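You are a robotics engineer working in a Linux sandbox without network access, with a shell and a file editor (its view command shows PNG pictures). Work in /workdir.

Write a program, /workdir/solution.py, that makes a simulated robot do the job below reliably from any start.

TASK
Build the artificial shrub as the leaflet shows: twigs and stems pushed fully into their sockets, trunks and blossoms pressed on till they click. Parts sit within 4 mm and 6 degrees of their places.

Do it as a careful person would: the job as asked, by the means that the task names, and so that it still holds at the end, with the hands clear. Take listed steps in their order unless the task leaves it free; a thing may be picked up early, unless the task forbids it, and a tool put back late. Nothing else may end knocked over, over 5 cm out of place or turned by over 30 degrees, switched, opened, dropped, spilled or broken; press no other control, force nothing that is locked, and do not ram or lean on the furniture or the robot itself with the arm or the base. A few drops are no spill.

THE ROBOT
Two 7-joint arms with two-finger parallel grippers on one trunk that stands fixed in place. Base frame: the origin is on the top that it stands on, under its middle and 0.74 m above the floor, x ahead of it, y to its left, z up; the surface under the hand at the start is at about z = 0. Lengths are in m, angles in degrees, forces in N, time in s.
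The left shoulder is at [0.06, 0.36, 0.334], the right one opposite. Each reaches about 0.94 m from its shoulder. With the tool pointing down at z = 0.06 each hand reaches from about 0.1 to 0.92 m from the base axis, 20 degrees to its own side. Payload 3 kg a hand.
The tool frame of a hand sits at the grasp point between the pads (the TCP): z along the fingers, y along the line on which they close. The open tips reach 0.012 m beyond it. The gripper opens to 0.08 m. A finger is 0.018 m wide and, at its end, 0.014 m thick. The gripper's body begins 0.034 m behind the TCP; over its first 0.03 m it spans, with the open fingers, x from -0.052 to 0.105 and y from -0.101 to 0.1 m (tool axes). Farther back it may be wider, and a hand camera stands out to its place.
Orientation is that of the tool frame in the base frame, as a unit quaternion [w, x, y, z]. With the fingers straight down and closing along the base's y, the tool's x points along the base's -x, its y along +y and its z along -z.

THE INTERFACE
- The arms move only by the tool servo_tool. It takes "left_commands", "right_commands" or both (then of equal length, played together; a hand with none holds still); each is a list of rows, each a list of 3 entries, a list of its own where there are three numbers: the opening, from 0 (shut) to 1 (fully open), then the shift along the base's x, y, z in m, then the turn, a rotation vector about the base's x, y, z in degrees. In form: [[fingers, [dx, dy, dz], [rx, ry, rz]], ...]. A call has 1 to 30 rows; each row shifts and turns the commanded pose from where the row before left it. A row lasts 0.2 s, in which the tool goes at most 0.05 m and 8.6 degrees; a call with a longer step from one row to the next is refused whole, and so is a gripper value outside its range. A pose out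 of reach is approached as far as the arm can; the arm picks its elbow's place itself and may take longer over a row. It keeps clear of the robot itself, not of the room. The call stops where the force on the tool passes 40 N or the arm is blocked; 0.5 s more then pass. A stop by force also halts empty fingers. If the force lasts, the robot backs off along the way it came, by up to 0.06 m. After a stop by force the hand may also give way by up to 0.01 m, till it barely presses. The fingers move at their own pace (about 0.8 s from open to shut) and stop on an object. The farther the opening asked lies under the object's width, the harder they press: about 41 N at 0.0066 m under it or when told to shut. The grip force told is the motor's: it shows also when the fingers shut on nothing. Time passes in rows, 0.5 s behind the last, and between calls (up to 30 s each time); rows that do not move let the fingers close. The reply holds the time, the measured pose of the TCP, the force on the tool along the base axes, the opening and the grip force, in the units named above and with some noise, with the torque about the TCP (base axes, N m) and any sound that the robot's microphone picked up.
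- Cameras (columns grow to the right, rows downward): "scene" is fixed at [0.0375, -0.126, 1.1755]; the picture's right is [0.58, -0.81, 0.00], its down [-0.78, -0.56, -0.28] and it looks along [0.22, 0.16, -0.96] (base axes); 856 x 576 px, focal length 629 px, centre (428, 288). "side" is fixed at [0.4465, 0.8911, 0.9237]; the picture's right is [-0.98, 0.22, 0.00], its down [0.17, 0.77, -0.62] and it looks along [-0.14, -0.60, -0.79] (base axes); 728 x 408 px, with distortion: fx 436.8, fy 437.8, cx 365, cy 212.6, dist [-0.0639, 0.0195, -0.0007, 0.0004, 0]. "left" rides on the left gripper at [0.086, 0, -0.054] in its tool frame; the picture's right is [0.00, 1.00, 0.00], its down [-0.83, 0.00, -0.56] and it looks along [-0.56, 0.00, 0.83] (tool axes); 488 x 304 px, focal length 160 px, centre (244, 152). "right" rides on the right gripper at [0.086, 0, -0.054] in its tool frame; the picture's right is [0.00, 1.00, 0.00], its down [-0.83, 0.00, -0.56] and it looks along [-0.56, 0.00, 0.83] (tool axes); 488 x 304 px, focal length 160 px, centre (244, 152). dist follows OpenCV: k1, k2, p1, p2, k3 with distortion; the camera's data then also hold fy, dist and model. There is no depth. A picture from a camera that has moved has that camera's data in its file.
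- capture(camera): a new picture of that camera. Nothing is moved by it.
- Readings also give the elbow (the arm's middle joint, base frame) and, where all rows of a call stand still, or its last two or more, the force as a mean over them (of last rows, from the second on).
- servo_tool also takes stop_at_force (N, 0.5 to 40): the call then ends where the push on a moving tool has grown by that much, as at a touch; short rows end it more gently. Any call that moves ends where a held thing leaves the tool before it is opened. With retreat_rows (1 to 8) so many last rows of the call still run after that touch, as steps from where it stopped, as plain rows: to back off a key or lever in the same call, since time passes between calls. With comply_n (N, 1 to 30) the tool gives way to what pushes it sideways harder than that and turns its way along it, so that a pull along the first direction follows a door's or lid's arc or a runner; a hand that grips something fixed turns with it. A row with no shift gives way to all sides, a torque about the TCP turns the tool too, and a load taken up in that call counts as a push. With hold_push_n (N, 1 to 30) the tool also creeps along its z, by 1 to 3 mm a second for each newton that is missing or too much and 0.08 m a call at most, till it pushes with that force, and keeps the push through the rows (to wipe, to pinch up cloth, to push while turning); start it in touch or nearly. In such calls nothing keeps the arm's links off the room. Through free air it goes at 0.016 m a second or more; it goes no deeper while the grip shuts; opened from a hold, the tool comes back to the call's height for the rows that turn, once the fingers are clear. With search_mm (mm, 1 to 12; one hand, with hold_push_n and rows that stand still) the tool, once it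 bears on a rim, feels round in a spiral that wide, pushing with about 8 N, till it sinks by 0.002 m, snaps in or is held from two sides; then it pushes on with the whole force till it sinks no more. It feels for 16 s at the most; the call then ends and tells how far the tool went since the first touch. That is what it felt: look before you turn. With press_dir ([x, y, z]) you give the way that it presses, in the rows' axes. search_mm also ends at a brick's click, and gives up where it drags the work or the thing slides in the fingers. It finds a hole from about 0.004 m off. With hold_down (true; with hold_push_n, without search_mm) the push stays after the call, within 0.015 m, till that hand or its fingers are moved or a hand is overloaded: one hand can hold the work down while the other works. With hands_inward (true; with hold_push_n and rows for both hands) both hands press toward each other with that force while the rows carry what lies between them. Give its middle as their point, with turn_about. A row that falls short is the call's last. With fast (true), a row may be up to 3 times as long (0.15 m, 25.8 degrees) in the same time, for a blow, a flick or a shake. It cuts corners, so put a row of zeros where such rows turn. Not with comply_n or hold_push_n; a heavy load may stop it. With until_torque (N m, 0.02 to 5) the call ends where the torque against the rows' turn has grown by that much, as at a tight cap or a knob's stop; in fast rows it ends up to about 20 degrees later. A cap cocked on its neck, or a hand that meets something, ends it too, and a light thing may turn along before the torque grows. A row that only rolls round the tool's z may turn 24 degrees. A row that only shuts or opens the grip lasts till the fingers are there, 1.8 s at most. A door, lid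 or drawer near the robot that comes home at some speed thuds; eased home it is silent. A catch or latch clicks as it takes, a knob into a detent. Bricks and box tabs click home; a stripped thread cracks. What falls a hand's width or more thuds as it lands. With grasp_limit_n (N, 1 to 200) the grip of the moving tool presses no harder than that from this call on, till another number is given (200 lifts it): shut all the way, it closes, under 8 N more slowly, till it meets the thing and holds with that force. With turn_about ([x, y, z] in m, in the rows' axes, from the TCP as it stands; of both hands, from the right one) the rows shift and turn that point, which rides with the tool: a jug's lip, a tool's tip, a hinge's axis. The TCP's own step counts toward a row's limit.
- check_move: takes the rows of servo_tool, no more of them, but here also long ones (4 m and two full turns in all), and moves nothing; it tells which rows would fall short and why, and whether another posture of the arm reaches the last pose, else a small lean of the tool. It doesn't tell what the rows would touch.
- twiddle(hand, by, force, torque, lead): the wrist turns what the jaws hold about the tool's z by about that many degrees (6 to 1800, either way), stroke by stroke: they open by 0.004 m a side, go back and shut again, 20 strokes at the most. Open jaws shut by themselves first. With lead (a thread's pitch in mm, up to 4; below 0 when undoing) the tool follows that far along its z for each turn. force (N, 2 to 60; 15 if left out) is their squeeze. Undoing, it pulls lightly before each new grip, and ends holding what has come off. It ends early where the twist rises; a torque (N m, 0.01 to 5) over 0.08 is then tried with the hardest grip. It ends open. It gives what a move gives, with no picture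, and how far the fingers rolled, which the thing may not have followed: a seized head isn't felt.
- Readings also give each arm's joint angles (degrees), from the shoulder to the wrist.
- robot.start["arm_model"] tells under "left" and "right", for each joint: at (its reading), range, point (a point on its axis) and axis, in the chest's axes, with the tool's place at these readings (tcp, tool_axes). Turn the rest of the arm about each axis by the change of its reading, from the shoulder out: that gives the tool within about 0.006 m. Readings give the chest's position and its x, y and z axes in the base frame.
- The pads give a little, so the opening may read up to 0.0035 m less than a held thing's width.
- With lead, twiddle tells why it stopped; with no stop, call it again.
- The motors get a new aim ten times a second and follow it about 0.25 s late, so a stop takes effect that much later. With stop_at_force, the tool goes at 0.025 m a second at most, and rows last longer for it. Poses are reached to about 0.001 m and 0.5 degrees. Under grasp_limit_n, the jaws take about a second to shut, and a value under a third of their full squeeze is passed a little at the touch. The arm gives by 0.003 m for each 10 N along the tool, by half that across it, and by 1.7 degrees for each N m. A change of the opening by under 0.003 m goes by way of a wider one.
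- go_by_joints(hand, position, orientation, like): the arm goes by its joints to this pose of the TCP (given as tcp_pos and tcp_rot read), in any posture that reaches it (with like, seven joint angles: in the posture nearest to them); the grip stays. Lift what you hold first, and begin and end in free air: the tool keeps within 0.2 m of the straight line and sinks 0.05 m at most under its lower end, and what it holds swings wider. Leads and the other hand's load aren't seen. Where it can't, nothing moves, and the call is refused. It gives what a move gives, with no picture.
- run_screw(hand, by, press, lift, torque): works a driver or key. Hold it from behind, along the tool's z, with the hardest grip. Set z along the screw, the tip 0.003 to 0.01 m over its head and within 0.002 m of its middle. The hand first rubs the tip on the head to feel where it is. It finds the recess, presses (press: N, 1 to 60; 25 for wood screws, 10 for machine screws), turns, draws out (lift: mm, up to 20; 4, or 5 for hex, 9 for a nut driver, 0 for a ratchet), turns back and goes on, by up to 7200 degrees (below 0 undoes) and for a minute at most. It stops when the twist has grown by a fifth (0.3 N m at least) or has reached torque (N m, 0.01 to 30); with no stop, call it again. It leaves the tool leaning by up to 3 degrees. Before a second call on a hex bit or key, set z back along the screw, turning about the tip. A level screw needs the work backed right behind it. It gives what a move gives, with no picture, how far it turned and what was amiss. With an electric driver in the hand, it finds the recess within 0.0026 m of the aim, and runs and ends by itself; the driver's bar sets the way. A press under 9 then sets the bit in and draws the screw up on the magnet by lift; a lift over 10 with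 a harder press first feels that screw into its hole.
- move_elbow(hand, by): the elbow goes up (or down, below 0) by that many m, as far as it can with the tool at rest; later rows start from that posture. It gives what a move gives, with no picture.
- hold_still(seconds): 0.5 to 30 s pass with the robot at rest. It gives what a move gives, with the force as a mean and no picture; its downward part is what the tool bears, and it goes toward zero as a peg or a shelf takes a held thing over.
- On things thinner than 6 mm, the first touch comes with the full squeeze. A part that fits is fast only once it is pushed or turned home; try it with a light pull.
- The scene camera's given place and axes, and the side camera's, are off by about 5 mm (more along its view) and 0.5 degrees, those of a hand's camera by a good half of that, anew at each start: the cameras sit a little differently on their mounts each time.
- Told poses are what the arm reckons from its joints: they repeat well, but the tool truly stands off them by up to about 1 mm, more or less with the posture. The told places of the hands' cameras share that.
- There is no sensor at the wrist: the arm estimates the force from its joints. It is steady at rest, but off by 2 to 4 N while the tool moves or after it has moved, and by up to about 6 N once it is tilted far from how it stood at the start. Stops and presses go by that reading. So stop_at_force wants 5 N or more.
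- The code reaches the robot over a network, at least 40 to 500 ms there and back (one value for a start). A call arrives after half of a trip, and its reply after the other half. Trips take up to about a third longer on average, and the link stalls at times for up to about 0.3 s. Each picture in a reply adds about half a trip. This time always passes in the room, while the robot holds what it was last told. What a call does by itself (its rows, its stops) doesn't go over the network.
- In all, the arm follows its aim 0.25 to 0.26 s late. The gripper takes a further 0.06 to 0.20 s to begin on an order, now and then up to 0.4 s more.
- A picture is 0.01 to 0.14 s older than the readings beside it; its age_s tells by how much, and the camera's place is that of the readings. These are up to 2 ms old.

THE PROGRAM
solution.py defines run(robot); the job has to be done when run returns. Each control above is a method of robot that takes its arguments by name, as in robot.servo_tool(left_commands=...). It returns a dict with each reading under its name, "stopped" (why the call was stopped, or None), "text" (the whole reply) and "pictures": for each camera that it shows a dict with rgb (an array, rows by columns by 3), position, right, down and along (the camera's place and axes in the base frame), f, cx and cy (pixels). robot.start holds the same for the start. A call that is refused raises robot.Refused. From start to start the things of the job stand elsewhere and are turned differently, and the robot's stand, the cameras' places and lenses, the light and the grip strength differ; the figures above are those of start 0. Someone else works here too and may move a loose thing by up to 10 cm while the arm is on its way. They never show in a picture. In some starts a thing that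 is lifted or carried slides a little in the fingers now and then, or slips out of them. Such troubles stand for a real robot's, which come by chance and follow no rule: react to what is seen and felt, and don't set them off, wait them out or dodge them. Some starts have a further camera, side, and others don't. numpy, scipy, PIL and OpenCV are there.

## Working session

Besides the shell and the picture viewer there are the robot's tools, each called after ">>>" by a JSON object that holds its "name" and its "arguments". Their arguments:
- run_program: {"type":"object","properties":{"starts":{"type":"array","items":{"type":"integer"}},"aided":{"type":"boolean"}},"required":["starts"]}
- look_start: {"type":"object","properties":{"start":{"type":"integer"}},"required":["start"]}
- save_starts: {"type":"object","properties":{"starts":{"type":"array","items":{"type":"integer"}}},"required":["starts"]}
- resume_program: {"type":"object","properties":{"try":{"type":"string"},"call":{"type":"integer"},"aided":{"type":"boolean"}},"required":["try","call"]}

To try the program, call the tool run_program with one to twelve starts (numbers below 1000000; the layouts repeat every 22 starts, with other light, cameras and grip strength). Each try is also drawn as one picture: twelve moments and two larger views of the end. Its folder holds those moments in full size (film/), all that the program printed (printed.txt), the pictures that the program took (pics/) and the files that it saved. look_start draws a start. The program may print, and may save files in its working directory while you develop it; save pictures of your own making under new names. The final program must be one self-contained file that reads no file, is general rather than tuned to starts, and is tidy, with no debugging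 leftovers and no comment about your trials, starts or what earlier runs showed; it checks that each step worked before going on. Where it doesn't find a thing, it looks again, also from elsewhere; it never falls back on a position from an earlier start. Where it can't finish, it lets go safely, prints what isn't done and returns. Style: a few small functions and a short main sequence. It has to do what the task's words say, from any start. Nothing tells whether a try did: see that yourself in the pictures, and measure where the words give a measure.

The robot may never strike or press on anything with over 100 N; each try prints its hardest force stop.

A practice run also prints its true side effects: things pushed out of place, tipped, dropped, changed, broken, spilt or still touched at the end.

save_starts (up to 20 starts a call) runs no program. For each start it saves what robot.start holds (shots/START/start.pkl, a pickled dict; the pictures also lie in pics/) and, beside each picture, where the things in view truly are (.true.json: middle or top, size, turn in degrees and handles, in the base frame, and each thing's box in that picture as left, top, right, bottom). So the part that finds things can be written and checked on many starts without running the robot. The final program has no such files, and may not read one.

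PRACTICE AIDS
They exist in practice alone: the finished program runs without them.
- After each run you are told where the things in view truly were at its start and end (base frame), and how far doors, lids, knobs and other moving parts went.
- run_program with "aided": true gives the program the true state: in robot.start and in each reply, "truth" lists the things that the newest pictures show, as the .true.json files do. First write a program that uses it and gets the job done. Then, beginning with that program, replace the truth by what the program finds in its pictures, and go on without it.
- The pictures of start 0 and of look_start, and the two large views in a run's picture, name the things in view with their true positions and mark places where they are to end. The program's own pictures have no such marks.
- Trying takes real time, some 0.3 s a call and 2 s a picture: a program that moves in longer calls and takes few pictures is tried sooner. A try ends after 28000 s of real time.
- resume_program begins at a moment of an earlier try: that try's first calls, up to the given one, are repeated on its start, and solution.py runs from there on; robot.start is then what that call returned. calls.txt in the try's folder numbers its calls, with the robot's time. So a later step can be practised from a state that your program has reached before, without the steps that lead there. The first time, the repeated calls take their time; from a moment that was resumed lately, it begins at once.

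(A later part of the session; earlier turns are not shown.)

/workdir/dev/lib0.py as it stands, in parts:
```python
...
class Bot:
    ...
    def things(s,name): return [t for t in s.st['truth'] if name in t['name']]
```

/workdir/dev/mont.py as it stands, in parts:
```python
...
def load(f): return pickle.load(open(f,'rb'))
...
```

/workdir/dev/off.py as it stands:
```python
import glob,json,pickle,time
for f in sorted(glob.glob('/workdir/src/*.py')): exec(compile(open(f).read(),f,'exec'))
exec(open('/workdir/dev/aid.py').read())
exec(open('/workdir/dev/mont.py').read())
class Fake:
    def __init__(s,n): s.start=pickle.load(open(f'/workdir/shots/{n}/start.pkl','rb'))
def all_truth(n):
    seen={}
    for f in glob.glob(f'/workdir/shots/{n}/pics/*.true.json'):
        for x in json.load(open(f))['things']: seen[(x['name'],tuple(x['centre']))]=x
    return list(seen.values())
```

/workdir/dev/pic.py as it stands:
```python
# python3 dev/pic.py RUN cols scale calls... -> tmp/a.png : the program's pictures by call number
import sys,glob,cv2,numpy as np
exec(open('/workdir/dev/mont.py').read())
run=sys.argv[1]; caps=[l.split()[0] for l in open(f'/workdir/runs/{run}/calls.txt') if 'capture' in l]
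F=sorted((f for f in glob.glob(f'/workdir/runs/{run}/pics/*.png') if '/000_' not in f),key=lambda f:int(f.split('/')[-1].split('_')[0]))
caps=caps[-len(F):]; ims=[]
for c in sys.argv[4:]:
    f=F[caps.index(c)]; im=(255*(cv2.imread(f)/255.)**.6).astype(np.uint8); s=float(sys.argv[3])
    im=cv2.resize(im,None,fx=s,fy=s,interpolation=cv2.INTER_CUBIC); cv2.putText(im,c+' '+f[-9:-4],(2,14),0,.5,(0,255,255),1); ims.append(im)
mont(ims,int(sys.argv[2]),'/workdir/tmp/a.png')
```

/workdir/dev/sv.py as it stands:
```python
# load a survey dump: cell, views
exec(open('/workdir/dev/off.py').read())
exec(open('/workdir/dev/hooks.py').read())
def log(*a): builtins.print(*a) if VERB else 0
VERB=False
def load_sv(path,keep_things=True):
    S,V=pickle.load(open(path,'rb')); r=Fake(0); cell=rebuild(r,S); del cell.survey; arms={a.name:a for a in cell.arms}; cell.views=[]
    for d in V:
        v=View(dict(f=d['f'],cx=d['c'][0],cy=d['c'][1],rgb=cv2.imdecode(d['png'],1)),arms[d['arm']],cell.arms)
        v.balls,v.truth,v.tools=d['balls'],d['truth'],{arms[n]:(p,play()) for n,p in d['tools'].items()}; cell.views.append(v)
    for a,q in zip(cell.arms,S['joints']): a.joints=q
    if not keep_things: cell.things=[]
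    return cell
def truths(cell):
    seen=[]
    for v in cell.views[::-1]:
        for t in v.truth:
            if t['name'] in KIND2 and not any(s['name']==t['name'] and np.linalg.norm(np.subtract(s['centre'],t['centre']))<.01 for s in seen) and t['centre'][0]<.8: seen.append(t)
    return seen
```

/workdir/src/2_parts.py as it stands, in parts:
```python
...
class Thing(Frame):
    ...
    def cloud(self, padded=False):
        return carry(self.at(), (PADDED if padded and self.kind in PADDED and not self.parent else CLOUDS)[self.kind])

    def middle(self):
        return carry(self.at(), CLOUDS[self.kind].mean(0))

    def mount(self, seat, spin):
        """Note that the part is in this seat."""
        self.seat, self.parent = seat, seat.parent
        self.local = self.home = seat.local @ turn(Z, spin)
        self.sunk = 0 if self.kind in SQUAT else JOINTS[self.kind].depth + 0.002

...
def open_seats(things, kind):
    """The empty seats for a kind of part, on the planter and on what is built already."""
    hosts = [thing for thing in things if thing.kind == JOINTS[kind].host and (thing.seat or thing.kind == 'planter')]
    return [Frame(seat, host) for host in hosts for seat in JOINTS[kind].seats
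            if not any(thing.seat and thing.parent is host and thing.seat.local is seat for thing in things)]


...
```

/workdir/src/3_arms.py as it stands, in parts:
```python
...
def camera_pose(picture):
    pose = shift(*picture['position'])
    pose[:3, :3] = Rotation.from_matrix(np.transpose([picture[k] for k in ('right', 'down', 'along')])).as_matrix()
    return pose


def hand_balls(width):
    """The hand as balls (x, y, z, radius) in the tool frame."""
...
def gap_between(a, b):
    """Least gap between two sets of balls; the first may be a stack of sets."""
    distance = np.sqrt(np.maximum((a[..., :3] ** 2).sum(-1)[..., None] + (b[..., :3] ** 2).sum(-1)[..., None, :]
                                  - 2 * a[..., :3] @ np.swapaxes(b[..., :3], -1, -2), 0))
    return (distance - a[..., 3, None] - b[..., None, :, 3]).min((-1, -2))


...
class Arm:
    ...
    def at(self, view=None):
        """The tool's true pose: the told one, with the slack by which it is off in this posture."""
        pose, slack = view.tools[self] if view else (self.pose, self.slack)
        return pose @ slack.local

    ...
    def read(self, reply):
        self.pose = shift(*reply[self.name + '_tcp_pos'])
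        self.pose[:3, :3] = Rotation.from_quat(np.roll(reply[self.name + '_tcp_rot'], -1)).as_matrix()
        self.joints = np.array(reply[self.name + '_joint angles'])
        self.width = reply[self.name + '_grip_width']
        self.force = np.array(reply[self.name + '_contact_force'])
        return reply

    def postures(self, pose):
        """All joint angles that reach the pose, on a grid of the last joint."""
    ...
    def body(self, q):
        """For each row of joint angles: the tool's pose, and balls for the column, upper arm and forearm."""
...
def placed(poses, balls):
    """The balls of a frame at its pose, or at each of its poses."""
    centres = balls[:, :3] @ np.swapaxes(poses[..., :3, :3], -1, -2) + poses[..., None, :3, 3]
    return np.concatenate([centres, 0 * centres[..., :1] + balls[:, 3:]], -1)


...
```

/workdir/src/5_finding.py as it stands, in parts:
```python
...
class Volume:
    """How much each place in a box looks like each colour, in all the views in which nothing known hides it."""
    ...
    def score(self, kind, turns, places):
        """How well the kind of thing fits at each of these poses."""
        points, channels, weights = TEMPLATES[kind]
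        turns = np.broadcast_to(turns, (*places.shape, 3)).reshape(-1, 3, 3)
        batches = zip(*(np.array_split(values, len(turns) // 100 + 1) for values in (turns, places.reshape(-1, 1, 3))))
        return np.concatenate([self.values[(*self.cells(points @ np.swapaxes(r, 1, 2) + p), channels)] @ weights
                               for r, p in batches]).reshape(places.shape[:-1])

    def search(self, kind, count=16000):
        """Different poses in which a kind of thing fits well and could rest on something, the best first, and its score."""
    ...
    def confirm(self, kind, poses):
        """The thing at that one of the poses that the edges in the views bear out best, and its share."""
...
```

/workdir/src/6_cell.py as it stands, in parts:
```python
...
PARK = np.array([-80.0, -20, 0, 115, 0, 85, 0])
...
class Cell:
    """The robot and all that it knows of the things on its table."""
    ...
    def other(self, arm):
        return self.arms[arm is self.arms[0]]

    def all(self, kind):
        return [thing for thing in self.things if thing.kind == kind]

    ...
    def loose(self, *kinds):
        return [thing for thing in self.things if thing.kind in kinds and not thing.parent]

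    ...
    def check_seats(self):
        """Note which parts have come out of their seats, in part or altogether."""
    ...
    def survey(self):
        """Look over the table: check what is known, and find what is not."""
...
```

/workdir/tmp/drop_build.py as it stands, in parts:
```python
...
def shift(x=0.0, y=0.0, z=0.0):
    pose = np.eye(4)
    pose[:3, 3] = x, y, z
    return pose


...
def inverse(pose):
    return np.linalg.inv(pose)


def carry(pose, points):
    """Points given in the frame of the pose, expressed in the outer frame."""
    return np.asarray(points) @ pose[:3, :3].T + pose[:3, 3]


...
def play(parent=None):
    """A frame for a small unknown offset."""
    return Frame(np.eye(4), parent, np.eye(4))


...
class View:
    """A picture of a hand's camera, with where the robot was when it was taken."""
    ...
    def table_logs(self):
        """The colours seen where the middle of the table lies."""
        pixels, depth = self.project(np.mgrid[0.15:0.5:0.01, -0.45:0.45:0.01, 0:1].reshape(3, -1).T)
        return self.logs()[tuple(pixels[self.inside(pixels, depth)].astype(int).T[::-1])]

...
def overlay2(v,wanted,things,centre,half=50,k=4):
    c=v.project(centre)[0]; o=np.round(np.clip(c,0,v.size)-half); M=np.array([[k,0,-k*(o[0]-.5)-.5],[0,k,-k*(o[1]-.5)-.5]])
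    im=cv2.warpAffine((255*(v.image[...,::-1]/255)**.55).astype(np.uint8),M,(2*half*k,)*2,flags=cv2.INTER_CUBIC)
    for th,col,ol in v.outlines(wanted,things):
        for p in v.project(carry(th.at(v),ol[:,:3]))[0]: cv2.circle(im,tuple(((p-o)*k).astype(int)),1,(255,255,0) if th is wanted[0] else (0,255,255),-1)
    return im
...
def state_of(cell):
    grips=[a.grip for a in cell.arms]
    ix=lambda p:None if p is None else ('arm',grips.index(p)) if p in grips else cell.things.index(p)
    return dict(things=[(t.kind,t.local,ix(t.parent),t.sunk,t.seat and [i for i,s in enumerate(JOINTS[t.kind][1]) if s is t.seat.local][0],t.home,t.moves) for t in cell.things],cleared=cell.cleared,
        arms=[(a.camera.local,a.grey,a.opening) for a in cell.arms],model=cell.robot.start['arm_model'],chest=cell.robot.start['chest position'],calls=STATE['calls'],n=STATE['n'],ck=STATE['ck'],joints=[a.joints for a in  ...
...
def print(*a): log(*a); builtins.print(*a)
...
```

```bash
cd /workdir && export OMP_NUM_THREADS=1 OPENBLAS_NUM_THREADS=1 && cat > dev/rp.py <<'P'
# rebuild views from the pictures that a final build took
exec(open('/workdir/dev/sv.py').read())
class Replay:
    def __init__(s,run):
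        s.run=run; caps=[int(l.split()[0]) for l in open(f'/workdir/runs/{run}/calls.txt') if 'capture' in l]
        F=sorted((f for f in glob.glob(f'/workdir/runs/{run}/pics/*.png') if '/000_' not in f),key=lambda f:int(f.split('/')[-1].split('_')[0]))
        s.F=dict(zip(caps[-len(F):],F)); s.cell=Cell(Fake(0)); s.mount={}
        for a in s.cell.arms:
            T=np.eye(4); T[:3,:3]=np.array([(0,1,0),(-.83,0,-.56),(-.56,0,.83)]).T; T[:3,:3]=Rotation.from_matrix(T[:3,:3]).as_matrix(); T[:3,3]=.086,0,-.054
            s.mount[a.name]=a.camera.local.copy(); a.joints=PARK.copy(); a.pose=a.body(PARK)[0][0]
    def view(s,c,width=.08):
        f=s.F[c]; d=json.load(open(f[:-4]+'.json')); d['rgb']=cv2.imread(f)[...,::-1].copy(); n=f[:-4].split('_')[-1]; a=s.cell.arms[n=='right']
        o=s.cell.other(a); o.joints=PARK.copy(); o.pose=o.body(PARK)[0][0]
        a.pose=camera_pose(d)@inverse(s.mount[n]); q=a.postures(a.pose); a.width=width; a.slack=play()
        if len(q): a.joints=q[a.body(q)[2][:,-1,2].argmax()]
        v=View(d,a,s.cell.arms); v.truth=[]; v.c=c; return v
    def survey_views(s,lo,hi,widths=(.08,.08)):
        V=[s.view(c,widths['right' in s.F[c]]) for c in s.F if lo<=c<=hi]
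        for a in s.cell.arms: a.grey=np.median(np.vstack([v.table_logs() for v in V if v.arm is a]),axis=0)
        s.cell.views=V; return V
P
cat > tmp/r1.py <<'P'
exec(open('/workdir/dev/rp.py').read())
R=Replay('086_start150'); cell=R.cell
Cell.fly_over=lambda s:None; Cell.look_round=lambda s,*a:[R.view(c) for c in R.F if 48<=c<=61]
R.survey_views(1,46); cell.survey()
for t in cell.things: print(t.kind,t.at()[:3,3].round(3))
print([(a.camera.local[:3,3]*1000).round(1) for a in cell.arms])
for k in ('ring','lower','twig','upper','stem'):
    for seat in open_seats(cell.things,k)[:2 if k=='stem' else 9]: cell.loose(k)[0].mount(seat,0)
cell.things.remove(cell.loose('stem')[0])
R.survey_views(619,659,(.08,.03)); VERB=True
cell.check_seats()
pickle.dump(state_of(cell),open('/workdir/tmp/c150.pkl','wb'))
for lo,hi in ((619,659),(664,701),(706,745),(750,791),(796,834)):
    R.survey_views(lo,hi,(.08,.03)); V=Volume(cell.views,cell.things)
    for i in range(2):
        poses,sc=V.search('stem'); print(lo,'score %.2f'%sc,len(poses),[((carry(p,(0,0,.05))*1000).round().astype(int).tolist(),round(float(V.score('stem',p[:3,:3],p[:3,3])),2)) for p in poses[:30:3]])
        if poses: t,sh=V.confirm('stem',poses); print('   ->',t.middle().round(3),sh)
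P
python3 tmp/r1.py 2>&1 | cut -c1-330
```

```text
planter [ 0.32  0.05 -0.  ]
blossom [ 0.241 -0.361  0.   ]
twig [0.458 0.052 0.   ]
ring [ 0.213 -0.275  0.   ]
twig [0.429 0.289 0.01 ]
stem [0.156 0.039 0.   ]
blossom [ 0.087 -0.222 -0.   ]
blossom [ 0.44  -0.125 -0.   ]
stem [ 0.378 -0.375  0.   ]
stem [ 0.237 -0.12   0.   ]
leaflet [ 0.618 -0.262  0.   ]
stem block [ 0.36 -0.19  0.  ]
lower [0.115 0.201 0.   ]
trunk block [0.28  0.328 0.   ]
upper [ 0.258  0.224 -0.   ]
twig block [0.43  0.334 0.   ]
twig [0.431 0.381 0.01 ]
twig [0.259 0.524 0.   ]
[array([ 91.5,   0.7, -55.4]), array([ 87. ,  -2.4, -56.8])]
    settle twig [0.56]
  seat twig 0.56 [ 0.   0.4 -0.1  0.9  2.  11. ]
    settle ring [0.24 0.23 0.23 0.23 0.22]
  seat ring 0.24 [-0.3 -0.  -0.1 -0.4 -1.2 -0.2]
    settle twig [0.17 0.2  0.17 0.22 0.16 0.52 0.15 0.53 0.51 0.53 0.5  0.36 0.29]
  seat twig 0.53 [-0.2  0.   0.   2.   1.6 76.5]
    settle stem [0.18 0.17 0.2  0.54 0.3  0.54 0.21 0.54 0.15 0.53 0.53 0.54 0.5 ]
  seat stem 0.54 [-0.6 -0.5  0.6  1.2  1.9 54.6]
    settle stem [0.33 0.32 0.32 0.32 0.61]
  seat stem 0.61 [ -0.5  -0.    0.4  -0.3   2.4 -55.5]
    settle lower [0.29 0.29 0.28 0.19 0.2 ]
  seat lower 0.29 [-0.2  0.4  0.1  0.2  0.1 -0.1]
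   confirm lower [0.13 0.13 0.14 0.2  0.2  0.22 0.12 0.14 0.14 0.15 0.19 0.12 0.11 0.12 0.11 0.14 0.1  0.1  0.11 0.14 0.13 0.16 0.16 0.15 0.13 0.14 0.15 0.14 0.13 0.1  0.11 0.05 0.12 0.14 0.1  0.1 ]
    settle lower [0.21 0.15 0.22 0.21 0.22 0.22]
    settle upper [0.4  0.4  0.39 0.39 0.39]
  seat upper 0.40 [ 0.1  0.5 -0.   0.6  0.  -0.3]
    settle twig [0.25 0.14 0.49 0.14 0.5  0.15 0.48 0.12 0.17 0.5  0.5  0.49 0.49]
  seat twig 0.50 [ -0.8  -0.3   0.6  -1.5   2.2 -33. ]
    settle twig [0.08 0.08 0.1  0.09 0.1  0.56]
  seat twig 0.56 [-0.7 -0.1  0.3  1.7  2.2 77.8]
619 score 0.30 9 [([603, 380, 20], 0.33), ([600, 378, 25], 0.26), ([593, 389, 29], 0.23)]
619 score 0.30 9 [([603, 380, 20], 0.33), ([600, 378, 25], 0.26), ([593, 389, 29], 0.23)]
   confirm stem [0.36 0.27 0.29 0.3  0.11 0.13 0.11 0.12 0.09]
    settle stem [0.36 0.27 0.36 0.36 0.37 0.36]
   -> [0.605 0.379 0.02 ] 0.3564139429738888
   -> [0.605 0.379 0.02 ] 0.3564139429738888
619 score 0.30 8 [([603, 380, 20], 0.33), ([586, 385, 20], 0.26), ([600, 376, 28], 0.23)]
619 score 0.30 8 [([603, 380, 20], 0.33), ([586, 385, 20], 0.26), ([600, 376, 28], 0.23)]
   confirm stem [0.36 0.27 0.29 0.16 0.26 0.12 0.08 0.17]
    settle stem [0.36 0.27 0.36 0.37 0.37 0.36]
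   -> [0.605 0.379 0.02 ] 0.35715559956353
   -> [0.605 0.379 0.02 ] 0.35715559956353
664 score 0.26 9 [([602, 378, 22], 0.29), ([596, 381, 23], 0.22), ([588, 381, 33], 0.21)]
664 score 0.26 9 [([602, 378, 22], 0.29), ([596, 381, 23], 0.22), ([588, 381, 33], 0.21)]
   confirm stem [0.37 0.36 0.11 0.1  0.09 0.09 0.14 0.14 0.07]
    settle stem [0.37 0.27 0.37 0.37 0.37 0.36]
   -> [0.605 0.379 0.02 ] 0.36987406436025944
   -> [0.605 0.379 0.02 ] 0.36987406436025944
664 score 0.27 9 [([603, 380, 20], 0.3), ([597, 380, 21], 0.22), ([589, 390, 30], 0.21)]
664 score 0.27 9 [([603, 380, 20], 0.3), ([597, 380, 21], 0.22), ([589, 390, 30], 0.21)]
   confirm stem [0.37 0.24 0.12 0.11 0.15 0.07 0.1  0.08 0.15]
    settle stem [0.37 0.28 0.37 0.37 0.36 0.37]
   -> [0.605 0.379 0.02 ] 0.37019911434508823
   -> [0.605 0.379 0.02 ] 0.37019911434508823
706 score 0.25 8 [([603, 379, 21], 0.29), ([600, 381, 24], 0.2), ([585, 392, 31], 0.19)]
706 score 0.25 8 [([603, 379, 21], 0.29), ([600, 381, 24], 0.2), ([585, 392, 31], 0.19)]
   confirm stem [0.39 0.26 0.14 0.08 0.08 0.09 0.1  0.18]
    settle stem [0.39 0.3  0.39 0.39 0.4  0.38]
   -> [0.606 0.379 0.02 ] 0.39023273852400225
   -> [0.606 0.379 0.02 ] 0.39023273852400225
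706 score 0.26 9 [([603, 379, 20], 0.29), ([603, 380, 23], 0.21), ([586, 391, 33], 0.19)]
706 score 0.26 9 [([603, 379, 20], 0.29), ([603, 380, 23], 0.21), ([586, 391, 33], 0.19)]
   confirm stem [0.39 0.3  0.14 0.09 0.08 0.11 0.12 0.08 0.1 ]
    settle stem [0.39 0.3  0.39 0.4  0.39 0.39]
   -> [0.606 0.379 0.02 ] 0.3900118700065265
   -> [0.606 0.379 0.02 ] 0.3900118700065265
750 score 0.25 9 [([599, 381, 22], 0.28), ([591, 378, 29], 0.24), ([588, 392, 30], 0.22)]
750 score 0.25 9 [([599, 381, 22], 0.28), ([591, 378, 29], 0.24), ([588, 392, 30], 0.22)]
   confirm stem [0.38 0.29 0.28 0.13 0.11 0.16 0.12 0.15 0.1 ]
    settle stem [0.38 0.29 0.38 0.38 0.38 0.37]
   -> [0.605 0.379 0.02 ] 0.38197699885117364
   -> [0.605 0.379 0.02 ] 0.38197699885117364
750 score 0.27 9 [([602, 382, 20], 0.3), ([600, 378, 26], 0.24), ([591, 381, 22], 0.23)]
750 score 0.27 9 [([602, 382, 20], 0.3), ([600, 378, 26], 0.24), ([591, 381, 22], 0.23)]
   confirm stem [0.38 0.25 0.29 0.34 0.1  0.14 0.12 0.15 0.11]
    settle stem [0.38 0.29 0.38 0.38 0.38 0.38]
   -> [0.605 0.379 0.02 ] 0.38493649049097217
   -> [0.605 0.379 0.02 ] 0.38493649049097217
796 score 0.31 9 [([603, 377, 27], 0.34), ([593, 382, 19], 0.29), ([598, 378, 33], 0.25)]
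796 score 0.31 9 [([603, 377, 27], 0.34), ([593, 382, 19], 0.29), ([598, 378, 33], 0.25)]
   confirm stem [0.3  0.39 0.3  0.26 0.1  0.11 0.15 0.1  0.1 ]
    settle stem [0.39 0.32 0.39 0.4  0.39 0.39]
   -> [0.605 0.378 0.021] 0.38679305550523635
   -> [0.605 0.378 0.021] 0.38679305550523635
796 score 0.34 9 [([604, 379, 20], 0.37), ([604, 377, 25], 0.31), ([605, 370, 31], 0.27)]
796 score 0.34 9 [([604, 379, 20], 0.37), ([604, 377, 25], 0.31), ([605, 370, 31], 0.27)]
   confirm stem [0.39 0.31 0.33 0.36 0.1  0.16 0.13 0.08 0.06]
    settle stem [0.39 0.32 0.39 0.39 0.39 0.4 ]
   -> [0.605 0.378 0.021] 0.39268909310234007
   -> [0.605 0.378 0.021] 0.39268909310234007
```

```bash
cd /workdir && cat tmp/086_start152.txt; echo; grep -v "capture\|servo_tool$\|go_by_joints$" runs/086_start152/calls.txt | head
```

```text
ssjjC5@6 jC7@8 jC9@10 jC11@13 jC13@16 jjC16@20 jjC19@23 jjC22@27 j3.C26@32 jC28@35 jC30@37 jjC33@43 jjC36@47 jjC39@51 jC41@53 j3.C45@59 jjC48@92 jjC51@96 jjC54@101 j5.C60@112 jjC63@117 jC65@120 j3.sjjC72@140 ssC75@143 s3.C79@148 jjC82@154 sC84@156 sC86@157 s13.C100@172 jjsj4.C108@188 ssj6.C117@205 jC119@208 jC121@211 jC123@213 jC125@216 jC127@217 jC129@219 jC131@222 jjC134@226 jjC137@229 jjC140@233 jjC143@238 jC145@240 jC147@242 jC149@244 jC151@246 jC153@271 jC155@274 j4.C160@282 j7.C168@298 jjC171@303 jC173@306 j3.sj4.C182@330 ssj6.C191@347 jC193@350 jjC196@354 jC198@356 jjC201@360 jC203@362 jC205@364 jC207@366 jjC210@371 jC212@373 jjC215@378 jC217@380 jjC220@384 jjC223@388 jC225@390 jjC228@395 jC230@419 jjC233@423 jjC236@427 j5.C242@437 jjC245@442 jjC248@446 j3.sj4.C257@470 ssC260@474 s3.C264@479 jC266@483 sjjC270@490 ssC273@493 s3.j3.C280@507 jjC283@512 sC285@514 sC287@515 s16.C304@533 sj5.C311@549 s3.j6.C321@567 jC323@569 jC325@571 jC327@574 jjC330@578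 jC332@581 jC334@584 jC336@586 jjC339@589 jjC342@592 jjC345@597 jC347@599 jC349@602 jC351@605 jC353@608 jC355@610 jjsj4.sC364@655 ssC367@658 s5.j4.s5.C382@680 j5.C388@694 jjC391@697 jjC394@703 jC396@705 jC398@708 jC400@710 jjC403@714 jjC406@718 jjC409@723 jjC412@726 jjC415@730 jC417@733 jC419@736 jC421@739 jC423@741 jC425@743 jjsj4.C433@783 ssC436@786 s3.C440@790 j3.s5.C449@808 jjsj3.C456@831 ssC459@835 s3.C463@839 j5.C469@851 sC471@853 sC473@854 s17.C491@872 sj5.C498@888 ssC501@891 s3.C505@896 jjC508@900 sC510@901 sC512@903 s16.C529@920 j3.sjjC536@938 ssC539@940 s3.C543@946 j3.C547@956 sC549@958 sC551@960 s16.C568@977 sj7.C577@992 ssC580@995 s3.C584@999 j3.C588@1007 sC590@1009 sC592@1010 s16.C609@1027 j3.sj3.C617@1045 s4.C622@1051 s3.C626@1055 jjC629@1060 sC631@1061 sC633@1063 s12.C646@1076 sjjC650@1082 ssC653@1085 s3.C657@1090 j3.C661@1096 sC663@1098 sC665@1099 s16.C682@1117 sj3.C687@1128 ssC690@1131 s3.C694@1136 jjC697@1141 sC699@1142 sC701@1144 s15.C717@1160 sj3.C722@1168 ssC725@1171 s3.C729@1175 j3.C733@1181 sC735@1183 sC737@1185 s16.C754@1202 sjjC758@1213 ssC761@1216 s3.C765@1221 j3.C769@1228 sC771@1230 sC773@1232 s8.C782@1242 sjjC786@1251 ssC789@1254 s3.C793@1259 j4.C798@1269 sC800@1271 sC802@1273 s9.C812@1283 sj6.C820@1299 ssC823@1302 s3.C827@1307 j4.C832@1318 sC834@1320 sC836@1321 s9.C846@1332 j4.C851@1344 jC853@1346 jC855@1348 jC857@1351 jC859@1354 jC861@1357 jC863@1359 jC865@1362 jjC868@1366 jjC871@1370 jjC874@1374 jC876@1376 jjC879@1380 jjC882@1384 jjC885@1388 jjC888@1392 jj
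```

View /workdir/runs/086_start152/film.png

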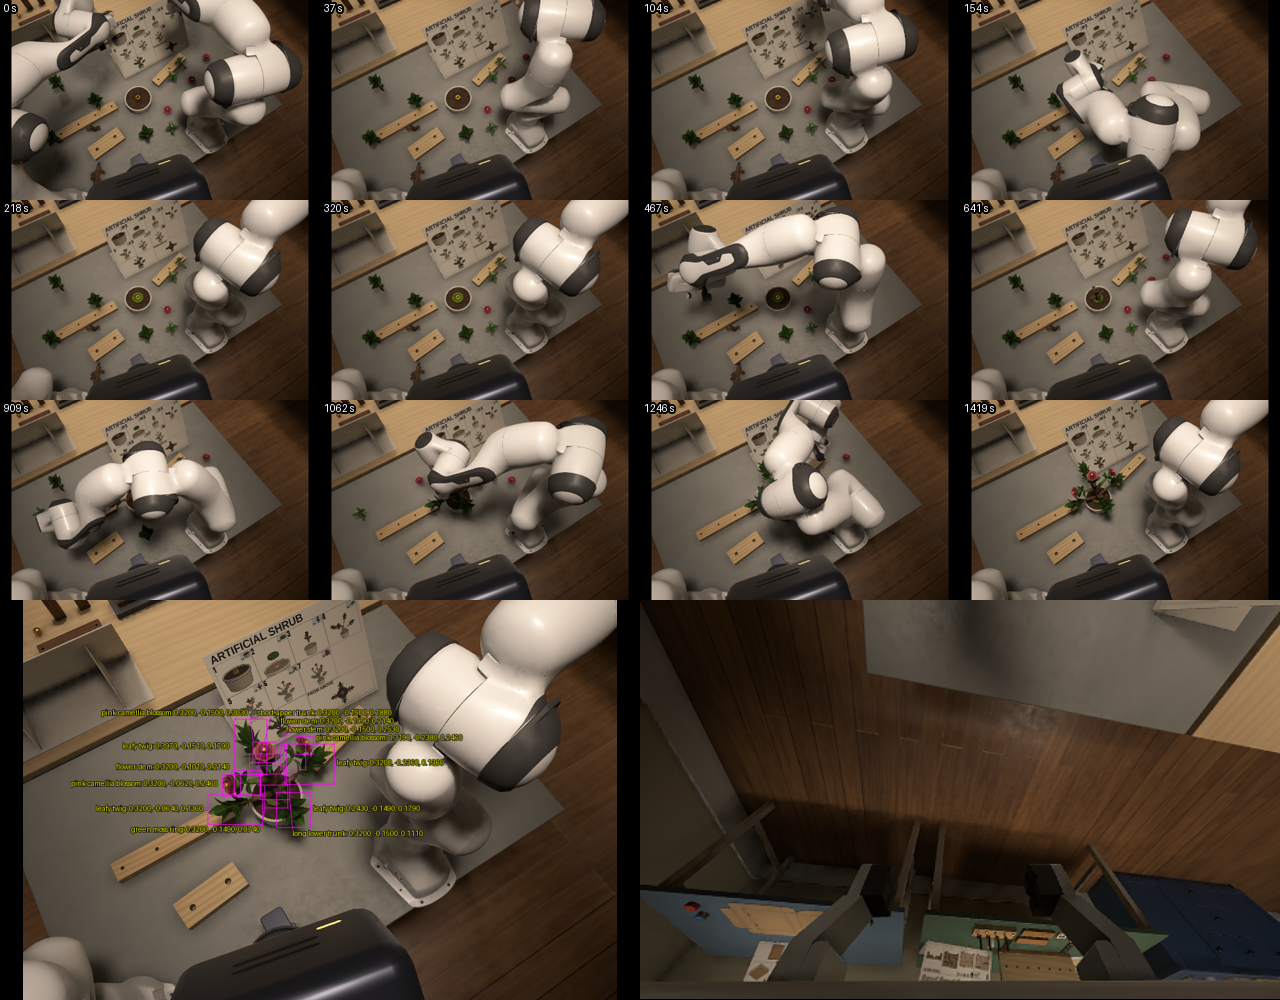

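```bash
cd /workdir && export OMP_NUM_THREADS=1 && python3 dev/pic.py 086_start152 3 1.0 108 182 257 260 311 364 367 382 433; sed -n '105,116p;180,186p;309,316p;364,374p' runs/086_start152/calls.txt | xargs
```

```text
105 184.3 s go_by_joints 106 185.9 s go_by_joints 107 188.3 s go_by_joints 108 188.6 s capture 109 189.8 s servo_tool 110 191.3 s servo_tool 111 193.7 s go_by_joints 112 195.6 s go_by_joints 113 198.6 s go_by_joints 114 200.6 s go_by_joints 115 203.8 s go_by_joints 116 205.5 s go_by_joints 180 329.0 s go_by_joints 181 330.6 s go_by_joints 182 330.8 s capture 183 331.9 s servo_tool 184 333.6 s servo_tool 185 335.6 s go_by_joints 186 337.3 s go_by_joints 309 547.8 s go_by_joints 310 549.0 s go_by_joints 311 549.3 s capture 312 550.4 s servo_tool 313 552.0 s servo_tool 314 552.9 s servo_tool 315 554.7 s go_by_joints 316 557.6 s go_by_joints 364 655.0 s capture 365 656.2 s servo_tool 366 657.7 s servo_tool 367 658.0 s capture 368 660.2 s servo_tool 369 661.4 s servo_tool 370 662.5 s servo_tool 371 663.5 s servo_tool 372 664.5 s servo_tool 373 668.1 s go_by_joints 374 669.9 s go_by_joints
```

View /workdir/tmp/a.png

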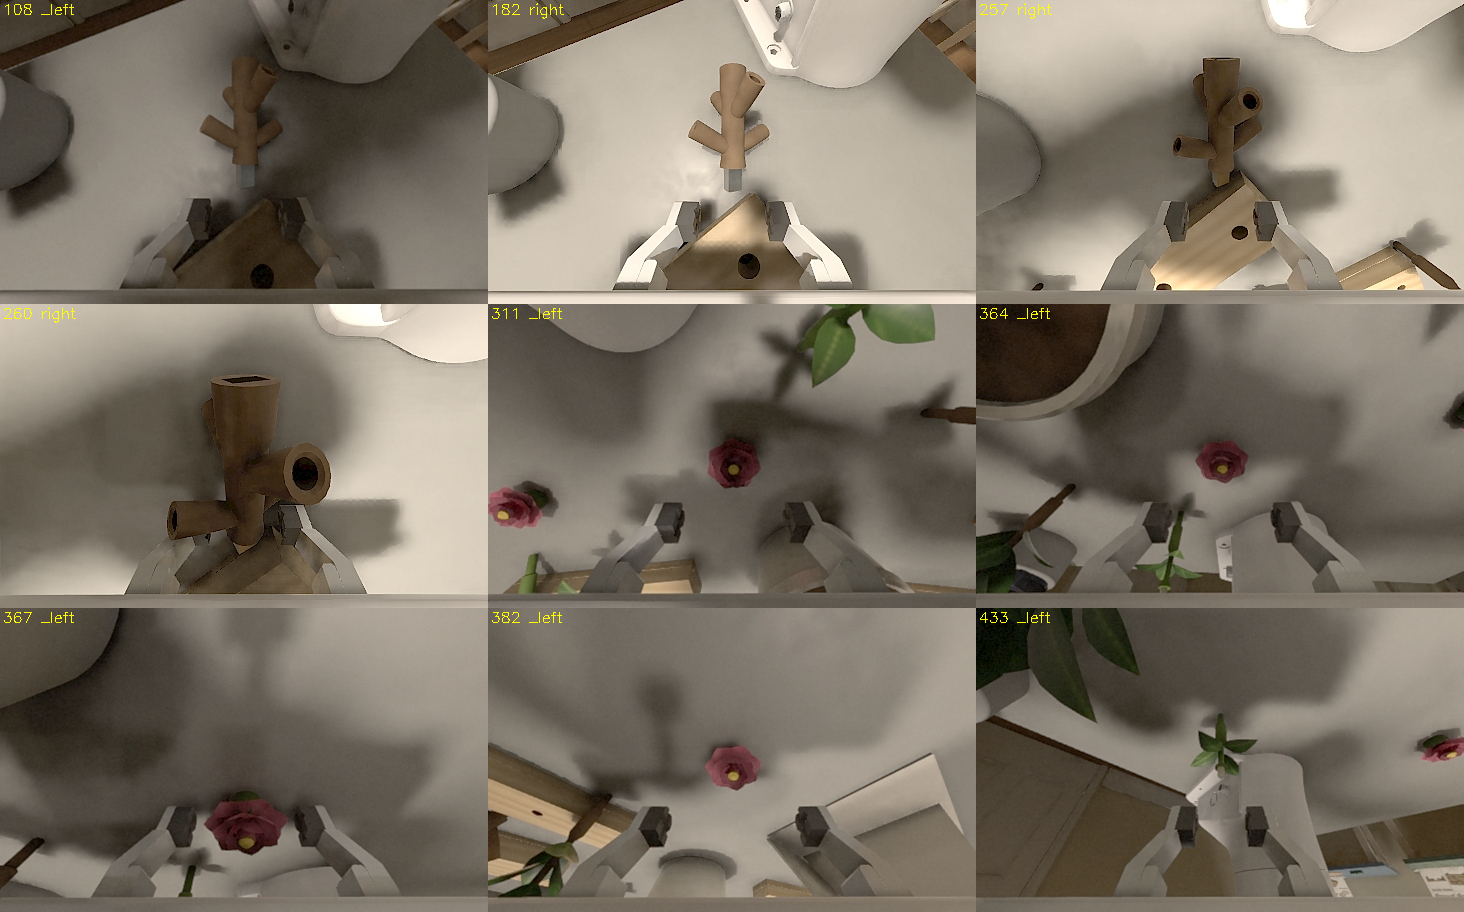

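```bash
cd /workdir && export OMP_NUM_THREADS=1 OPENBLAS_NUM_THREADS=1 && cat > tmp/r2.py <<'P'
exec(open('/workdir/dev/rp.py').read())
R=Replay('086_start152'); cell=R.cell
Cell.fly_over=lambda s:None; Cell.look_round=lambda s,*a:[R.view(c) for c in R.F if 48<=c<=63]
R.survey_views(1,45); cell.survey()
yaw=lambda T:np.degrees(np.arctan2(*T[1::-1,0]))
for t in cell.things:
    if 'block' in t.kind or t.kind in('lower','leaflet'): print(t.kind,t.at()[:3,3].round(4),'%.1f'%yaw(t.at()))
print([(x['name'],x['centre'],x.get('turn',x.get('yaw')),x['size']) for x in all_truth(20) if 'block' in x['name']])
ims=[]
for c,w in((108,.043),(182,.043)):
    v=R.view(c,w); b=cell.all('trunk block')[0]
    ims.append(overlay2(v,[b,cell.all('lower')[0]],cell.things,cell.all('lower')[0].at()[:3,3],150,2))
    a=v.arm; T=v.tools[a][0]@shift(z=.055); print(T[:3,3].round(3),T[:3,2].round(2),gap_between(placed(T,hand_balls(w)),np.c_[b.cloud(),0*b.cloud()[:,0]]))
cv2.imwrite('/workdir/tmp/a.png',np.hstack(ims))
P
python3 tmp/r2.py 2>&1 | cut -c1-530
```

```text
leaflet [ 0.5788 -0.3611  0.    ] -89.7
lower [0.1539 0.1617 0.0062] 68.5
stem block [0.37   0.1656 0.    ] 90.0
[('stem block', [0.4, -0.385, 0.013], -73.0, [0.23, 0.05, 0.026])]
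Traceback (most recent call last):
  File "/workdir/tmp/r2.py", line 11, in <module>
    v=R.view(c,w); b=cell.all('trunk block')[0]
                     ~~~~~~~~~~~~~~~~~~~~~~~^^^
IndexError: list index out of range
```

View /workdir/tmp/a.png

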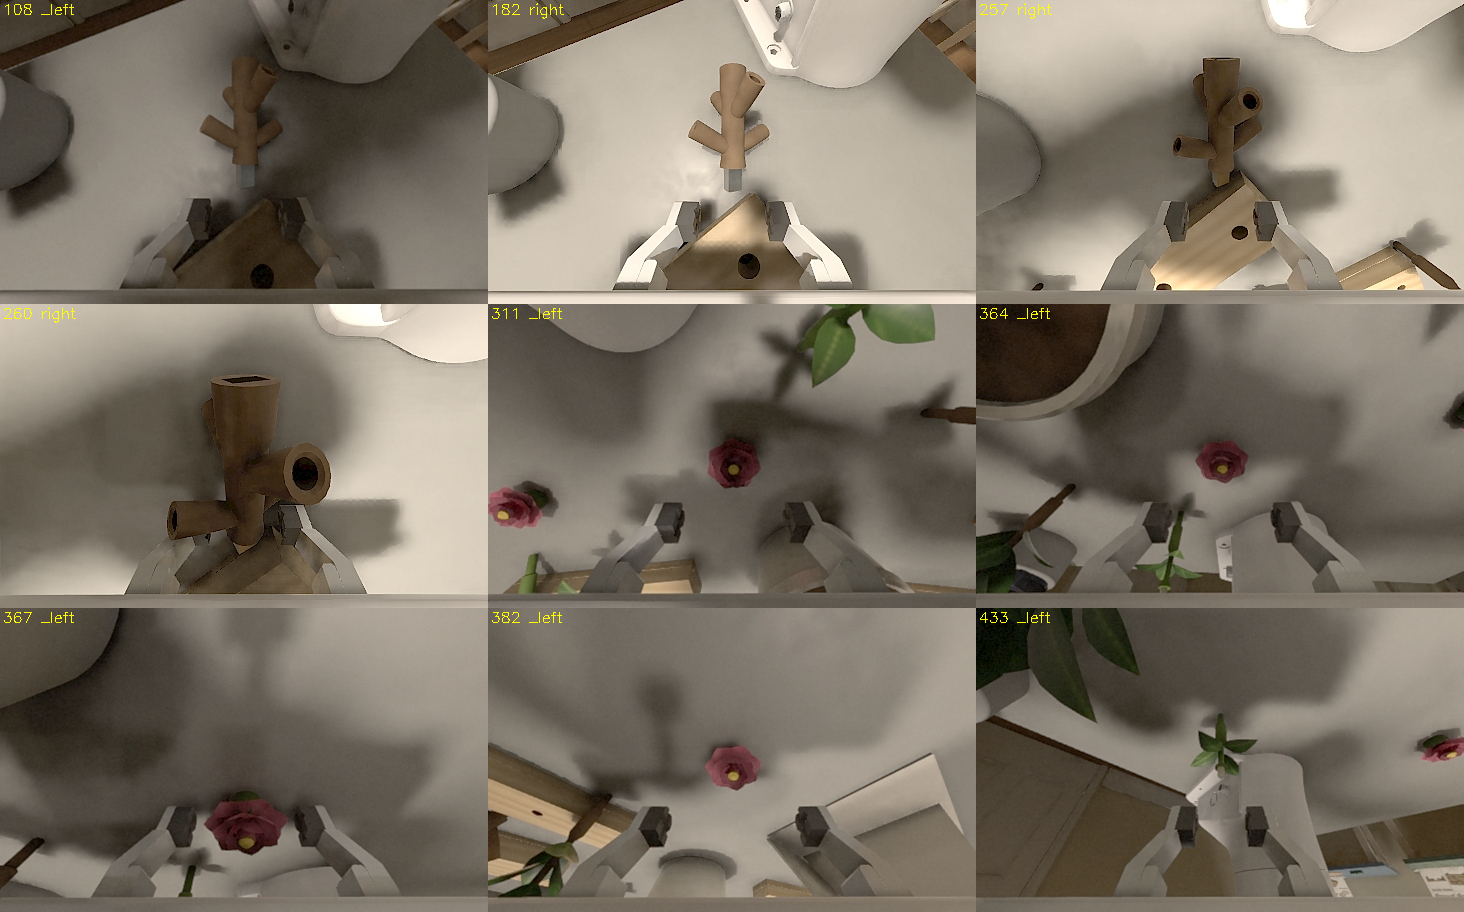

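```bash
cd /workdir; ls; cmp solution.py old/solution_085.py && echo same; wc -l src/*; cat dev/rp.py; cat tmp/r2.py
```

```text
dev
old
pics
runs
shots
solution.py
src
start0
tmp
same
  135 src/1_geometry.py
  111 src/2_parts.py
  376 src/3_arms.py
  215 src/4_vision.py
  182 src/5_finding.py
  186 src/6_cell.py
  205 src/7_planning.py
  325 src/8_job.py
 1735 total
# rebuild views from the pictures that a final build took
exec(open('/workdir/dev/sv.py').read())
class Replay:
    def __init__(s,run):
        s.run=run; caps=[int(l.split()[0]) for l in open(f'/workdir/runs/{run}/calls.txt') if 'capture' in l]
        F=sorted((f for f in glob.glob(f'/workdir/runs/{run}/pics/*.png') if '/000_' not in f),key=lambda f:int(f.split('/')[-1].split('_')[0]))
        s.F=dict(zip(caps[-len(F):],F)); s.cell=Cell(Fake(0)); s.mount={}
        for a in s.cell.arms:
            T=np.eye(4); T[:3,:3]=np.array([(0,1,0),(-.83,0,-.56),(-.56,0,.83)]).T; T[:3,:3]=Rotation.from_matrix(T[:3,:3]).as_matrix(); T[:3,3]=.086,0,-.054
            s.mount[a.name]=a.camera.local.copy(); a.joints=PARK.copy(); a.pose=a.body(PARK)[0][0]
    def view(s,c,width=.08):
        f=s.F[c]; d=json.load(open(f[:-4]+'.json')); d['rgb']=cv2.imread(f)[...,::-1].copy(); n=f[:-4].split('_')[-1]; a=s.cell.arms[n=='right']
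        o=s.cell.other(a); o.joints=PARK.copy(); o.pose=o.body(PARK)[0][0]
        a.pose=camera_pose(d)@inverse(s.mount[n]); q=a.postures(a.pose); a.width=width; a.slack=play()
        if len(q): a.joints=q[a.body(q)[2][:,-1,2].argmax()]
        v=View(d,a,s.cell.arms); v.truth=[]; v.c=c; return v
    def survey_views(s,lo,hi,widths=(.08,.08)):
        V=[s.view(c,widths['right' in s.F[c]]) for c in s.F if lo<=c<=hi]
        for a in s.cell.arms: a.grey=np.median(np.vstack([v.table_logs() for v in V if v.arm is a]),axis=0)
        s.cell.views=V; return V
exec(open('/workdir/dev/rp.py').read())
R=Replay('086_start152'); cell=R.cell
Cell.fly_over=lambda s:None; Cell.look_round=lambda s,*a:[R.view(c) for c in R.F if 48<=c<=63]
R.survey_views(1,45); cell.survey()
yaw=lambda T:np.degrees(np.arctan2(*T[1::-1,0]))
for t in cell.things:
    if 'block' in t.kind or t.kind in('lower','leaflet'): print(t.kind,t.at()[:3,3].round(4),'%.1f'%yaw(t.at()))
print([(x['name'],x['centre'],x.get('turn',x.get('yaw')),x['size']) for x in all_truth(20) if 'block' in x['name']])
ims=[]
for c,w in((108,.043),(182,.043)):
    v=R.view(c,w); b=cell.all('trunk block')[0]
    ims.append(overlay2(v,[b,cell.all('lower')[0]],cell.things,cell.all('lower')[0].at()[:3,3],150,2))
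    a=v.arm; T=v.tools[a][0]@shift(z=.055); print(T[:3,3].round(3),T[:3,2].round(2),gap_between(placed(T,hand_balls(w)),np.c_[b.cloud(),0*b.cloud()[:,0]]))
cv2.imwrite('/workdir/tmp/a.png',np.hstack(ims))
```

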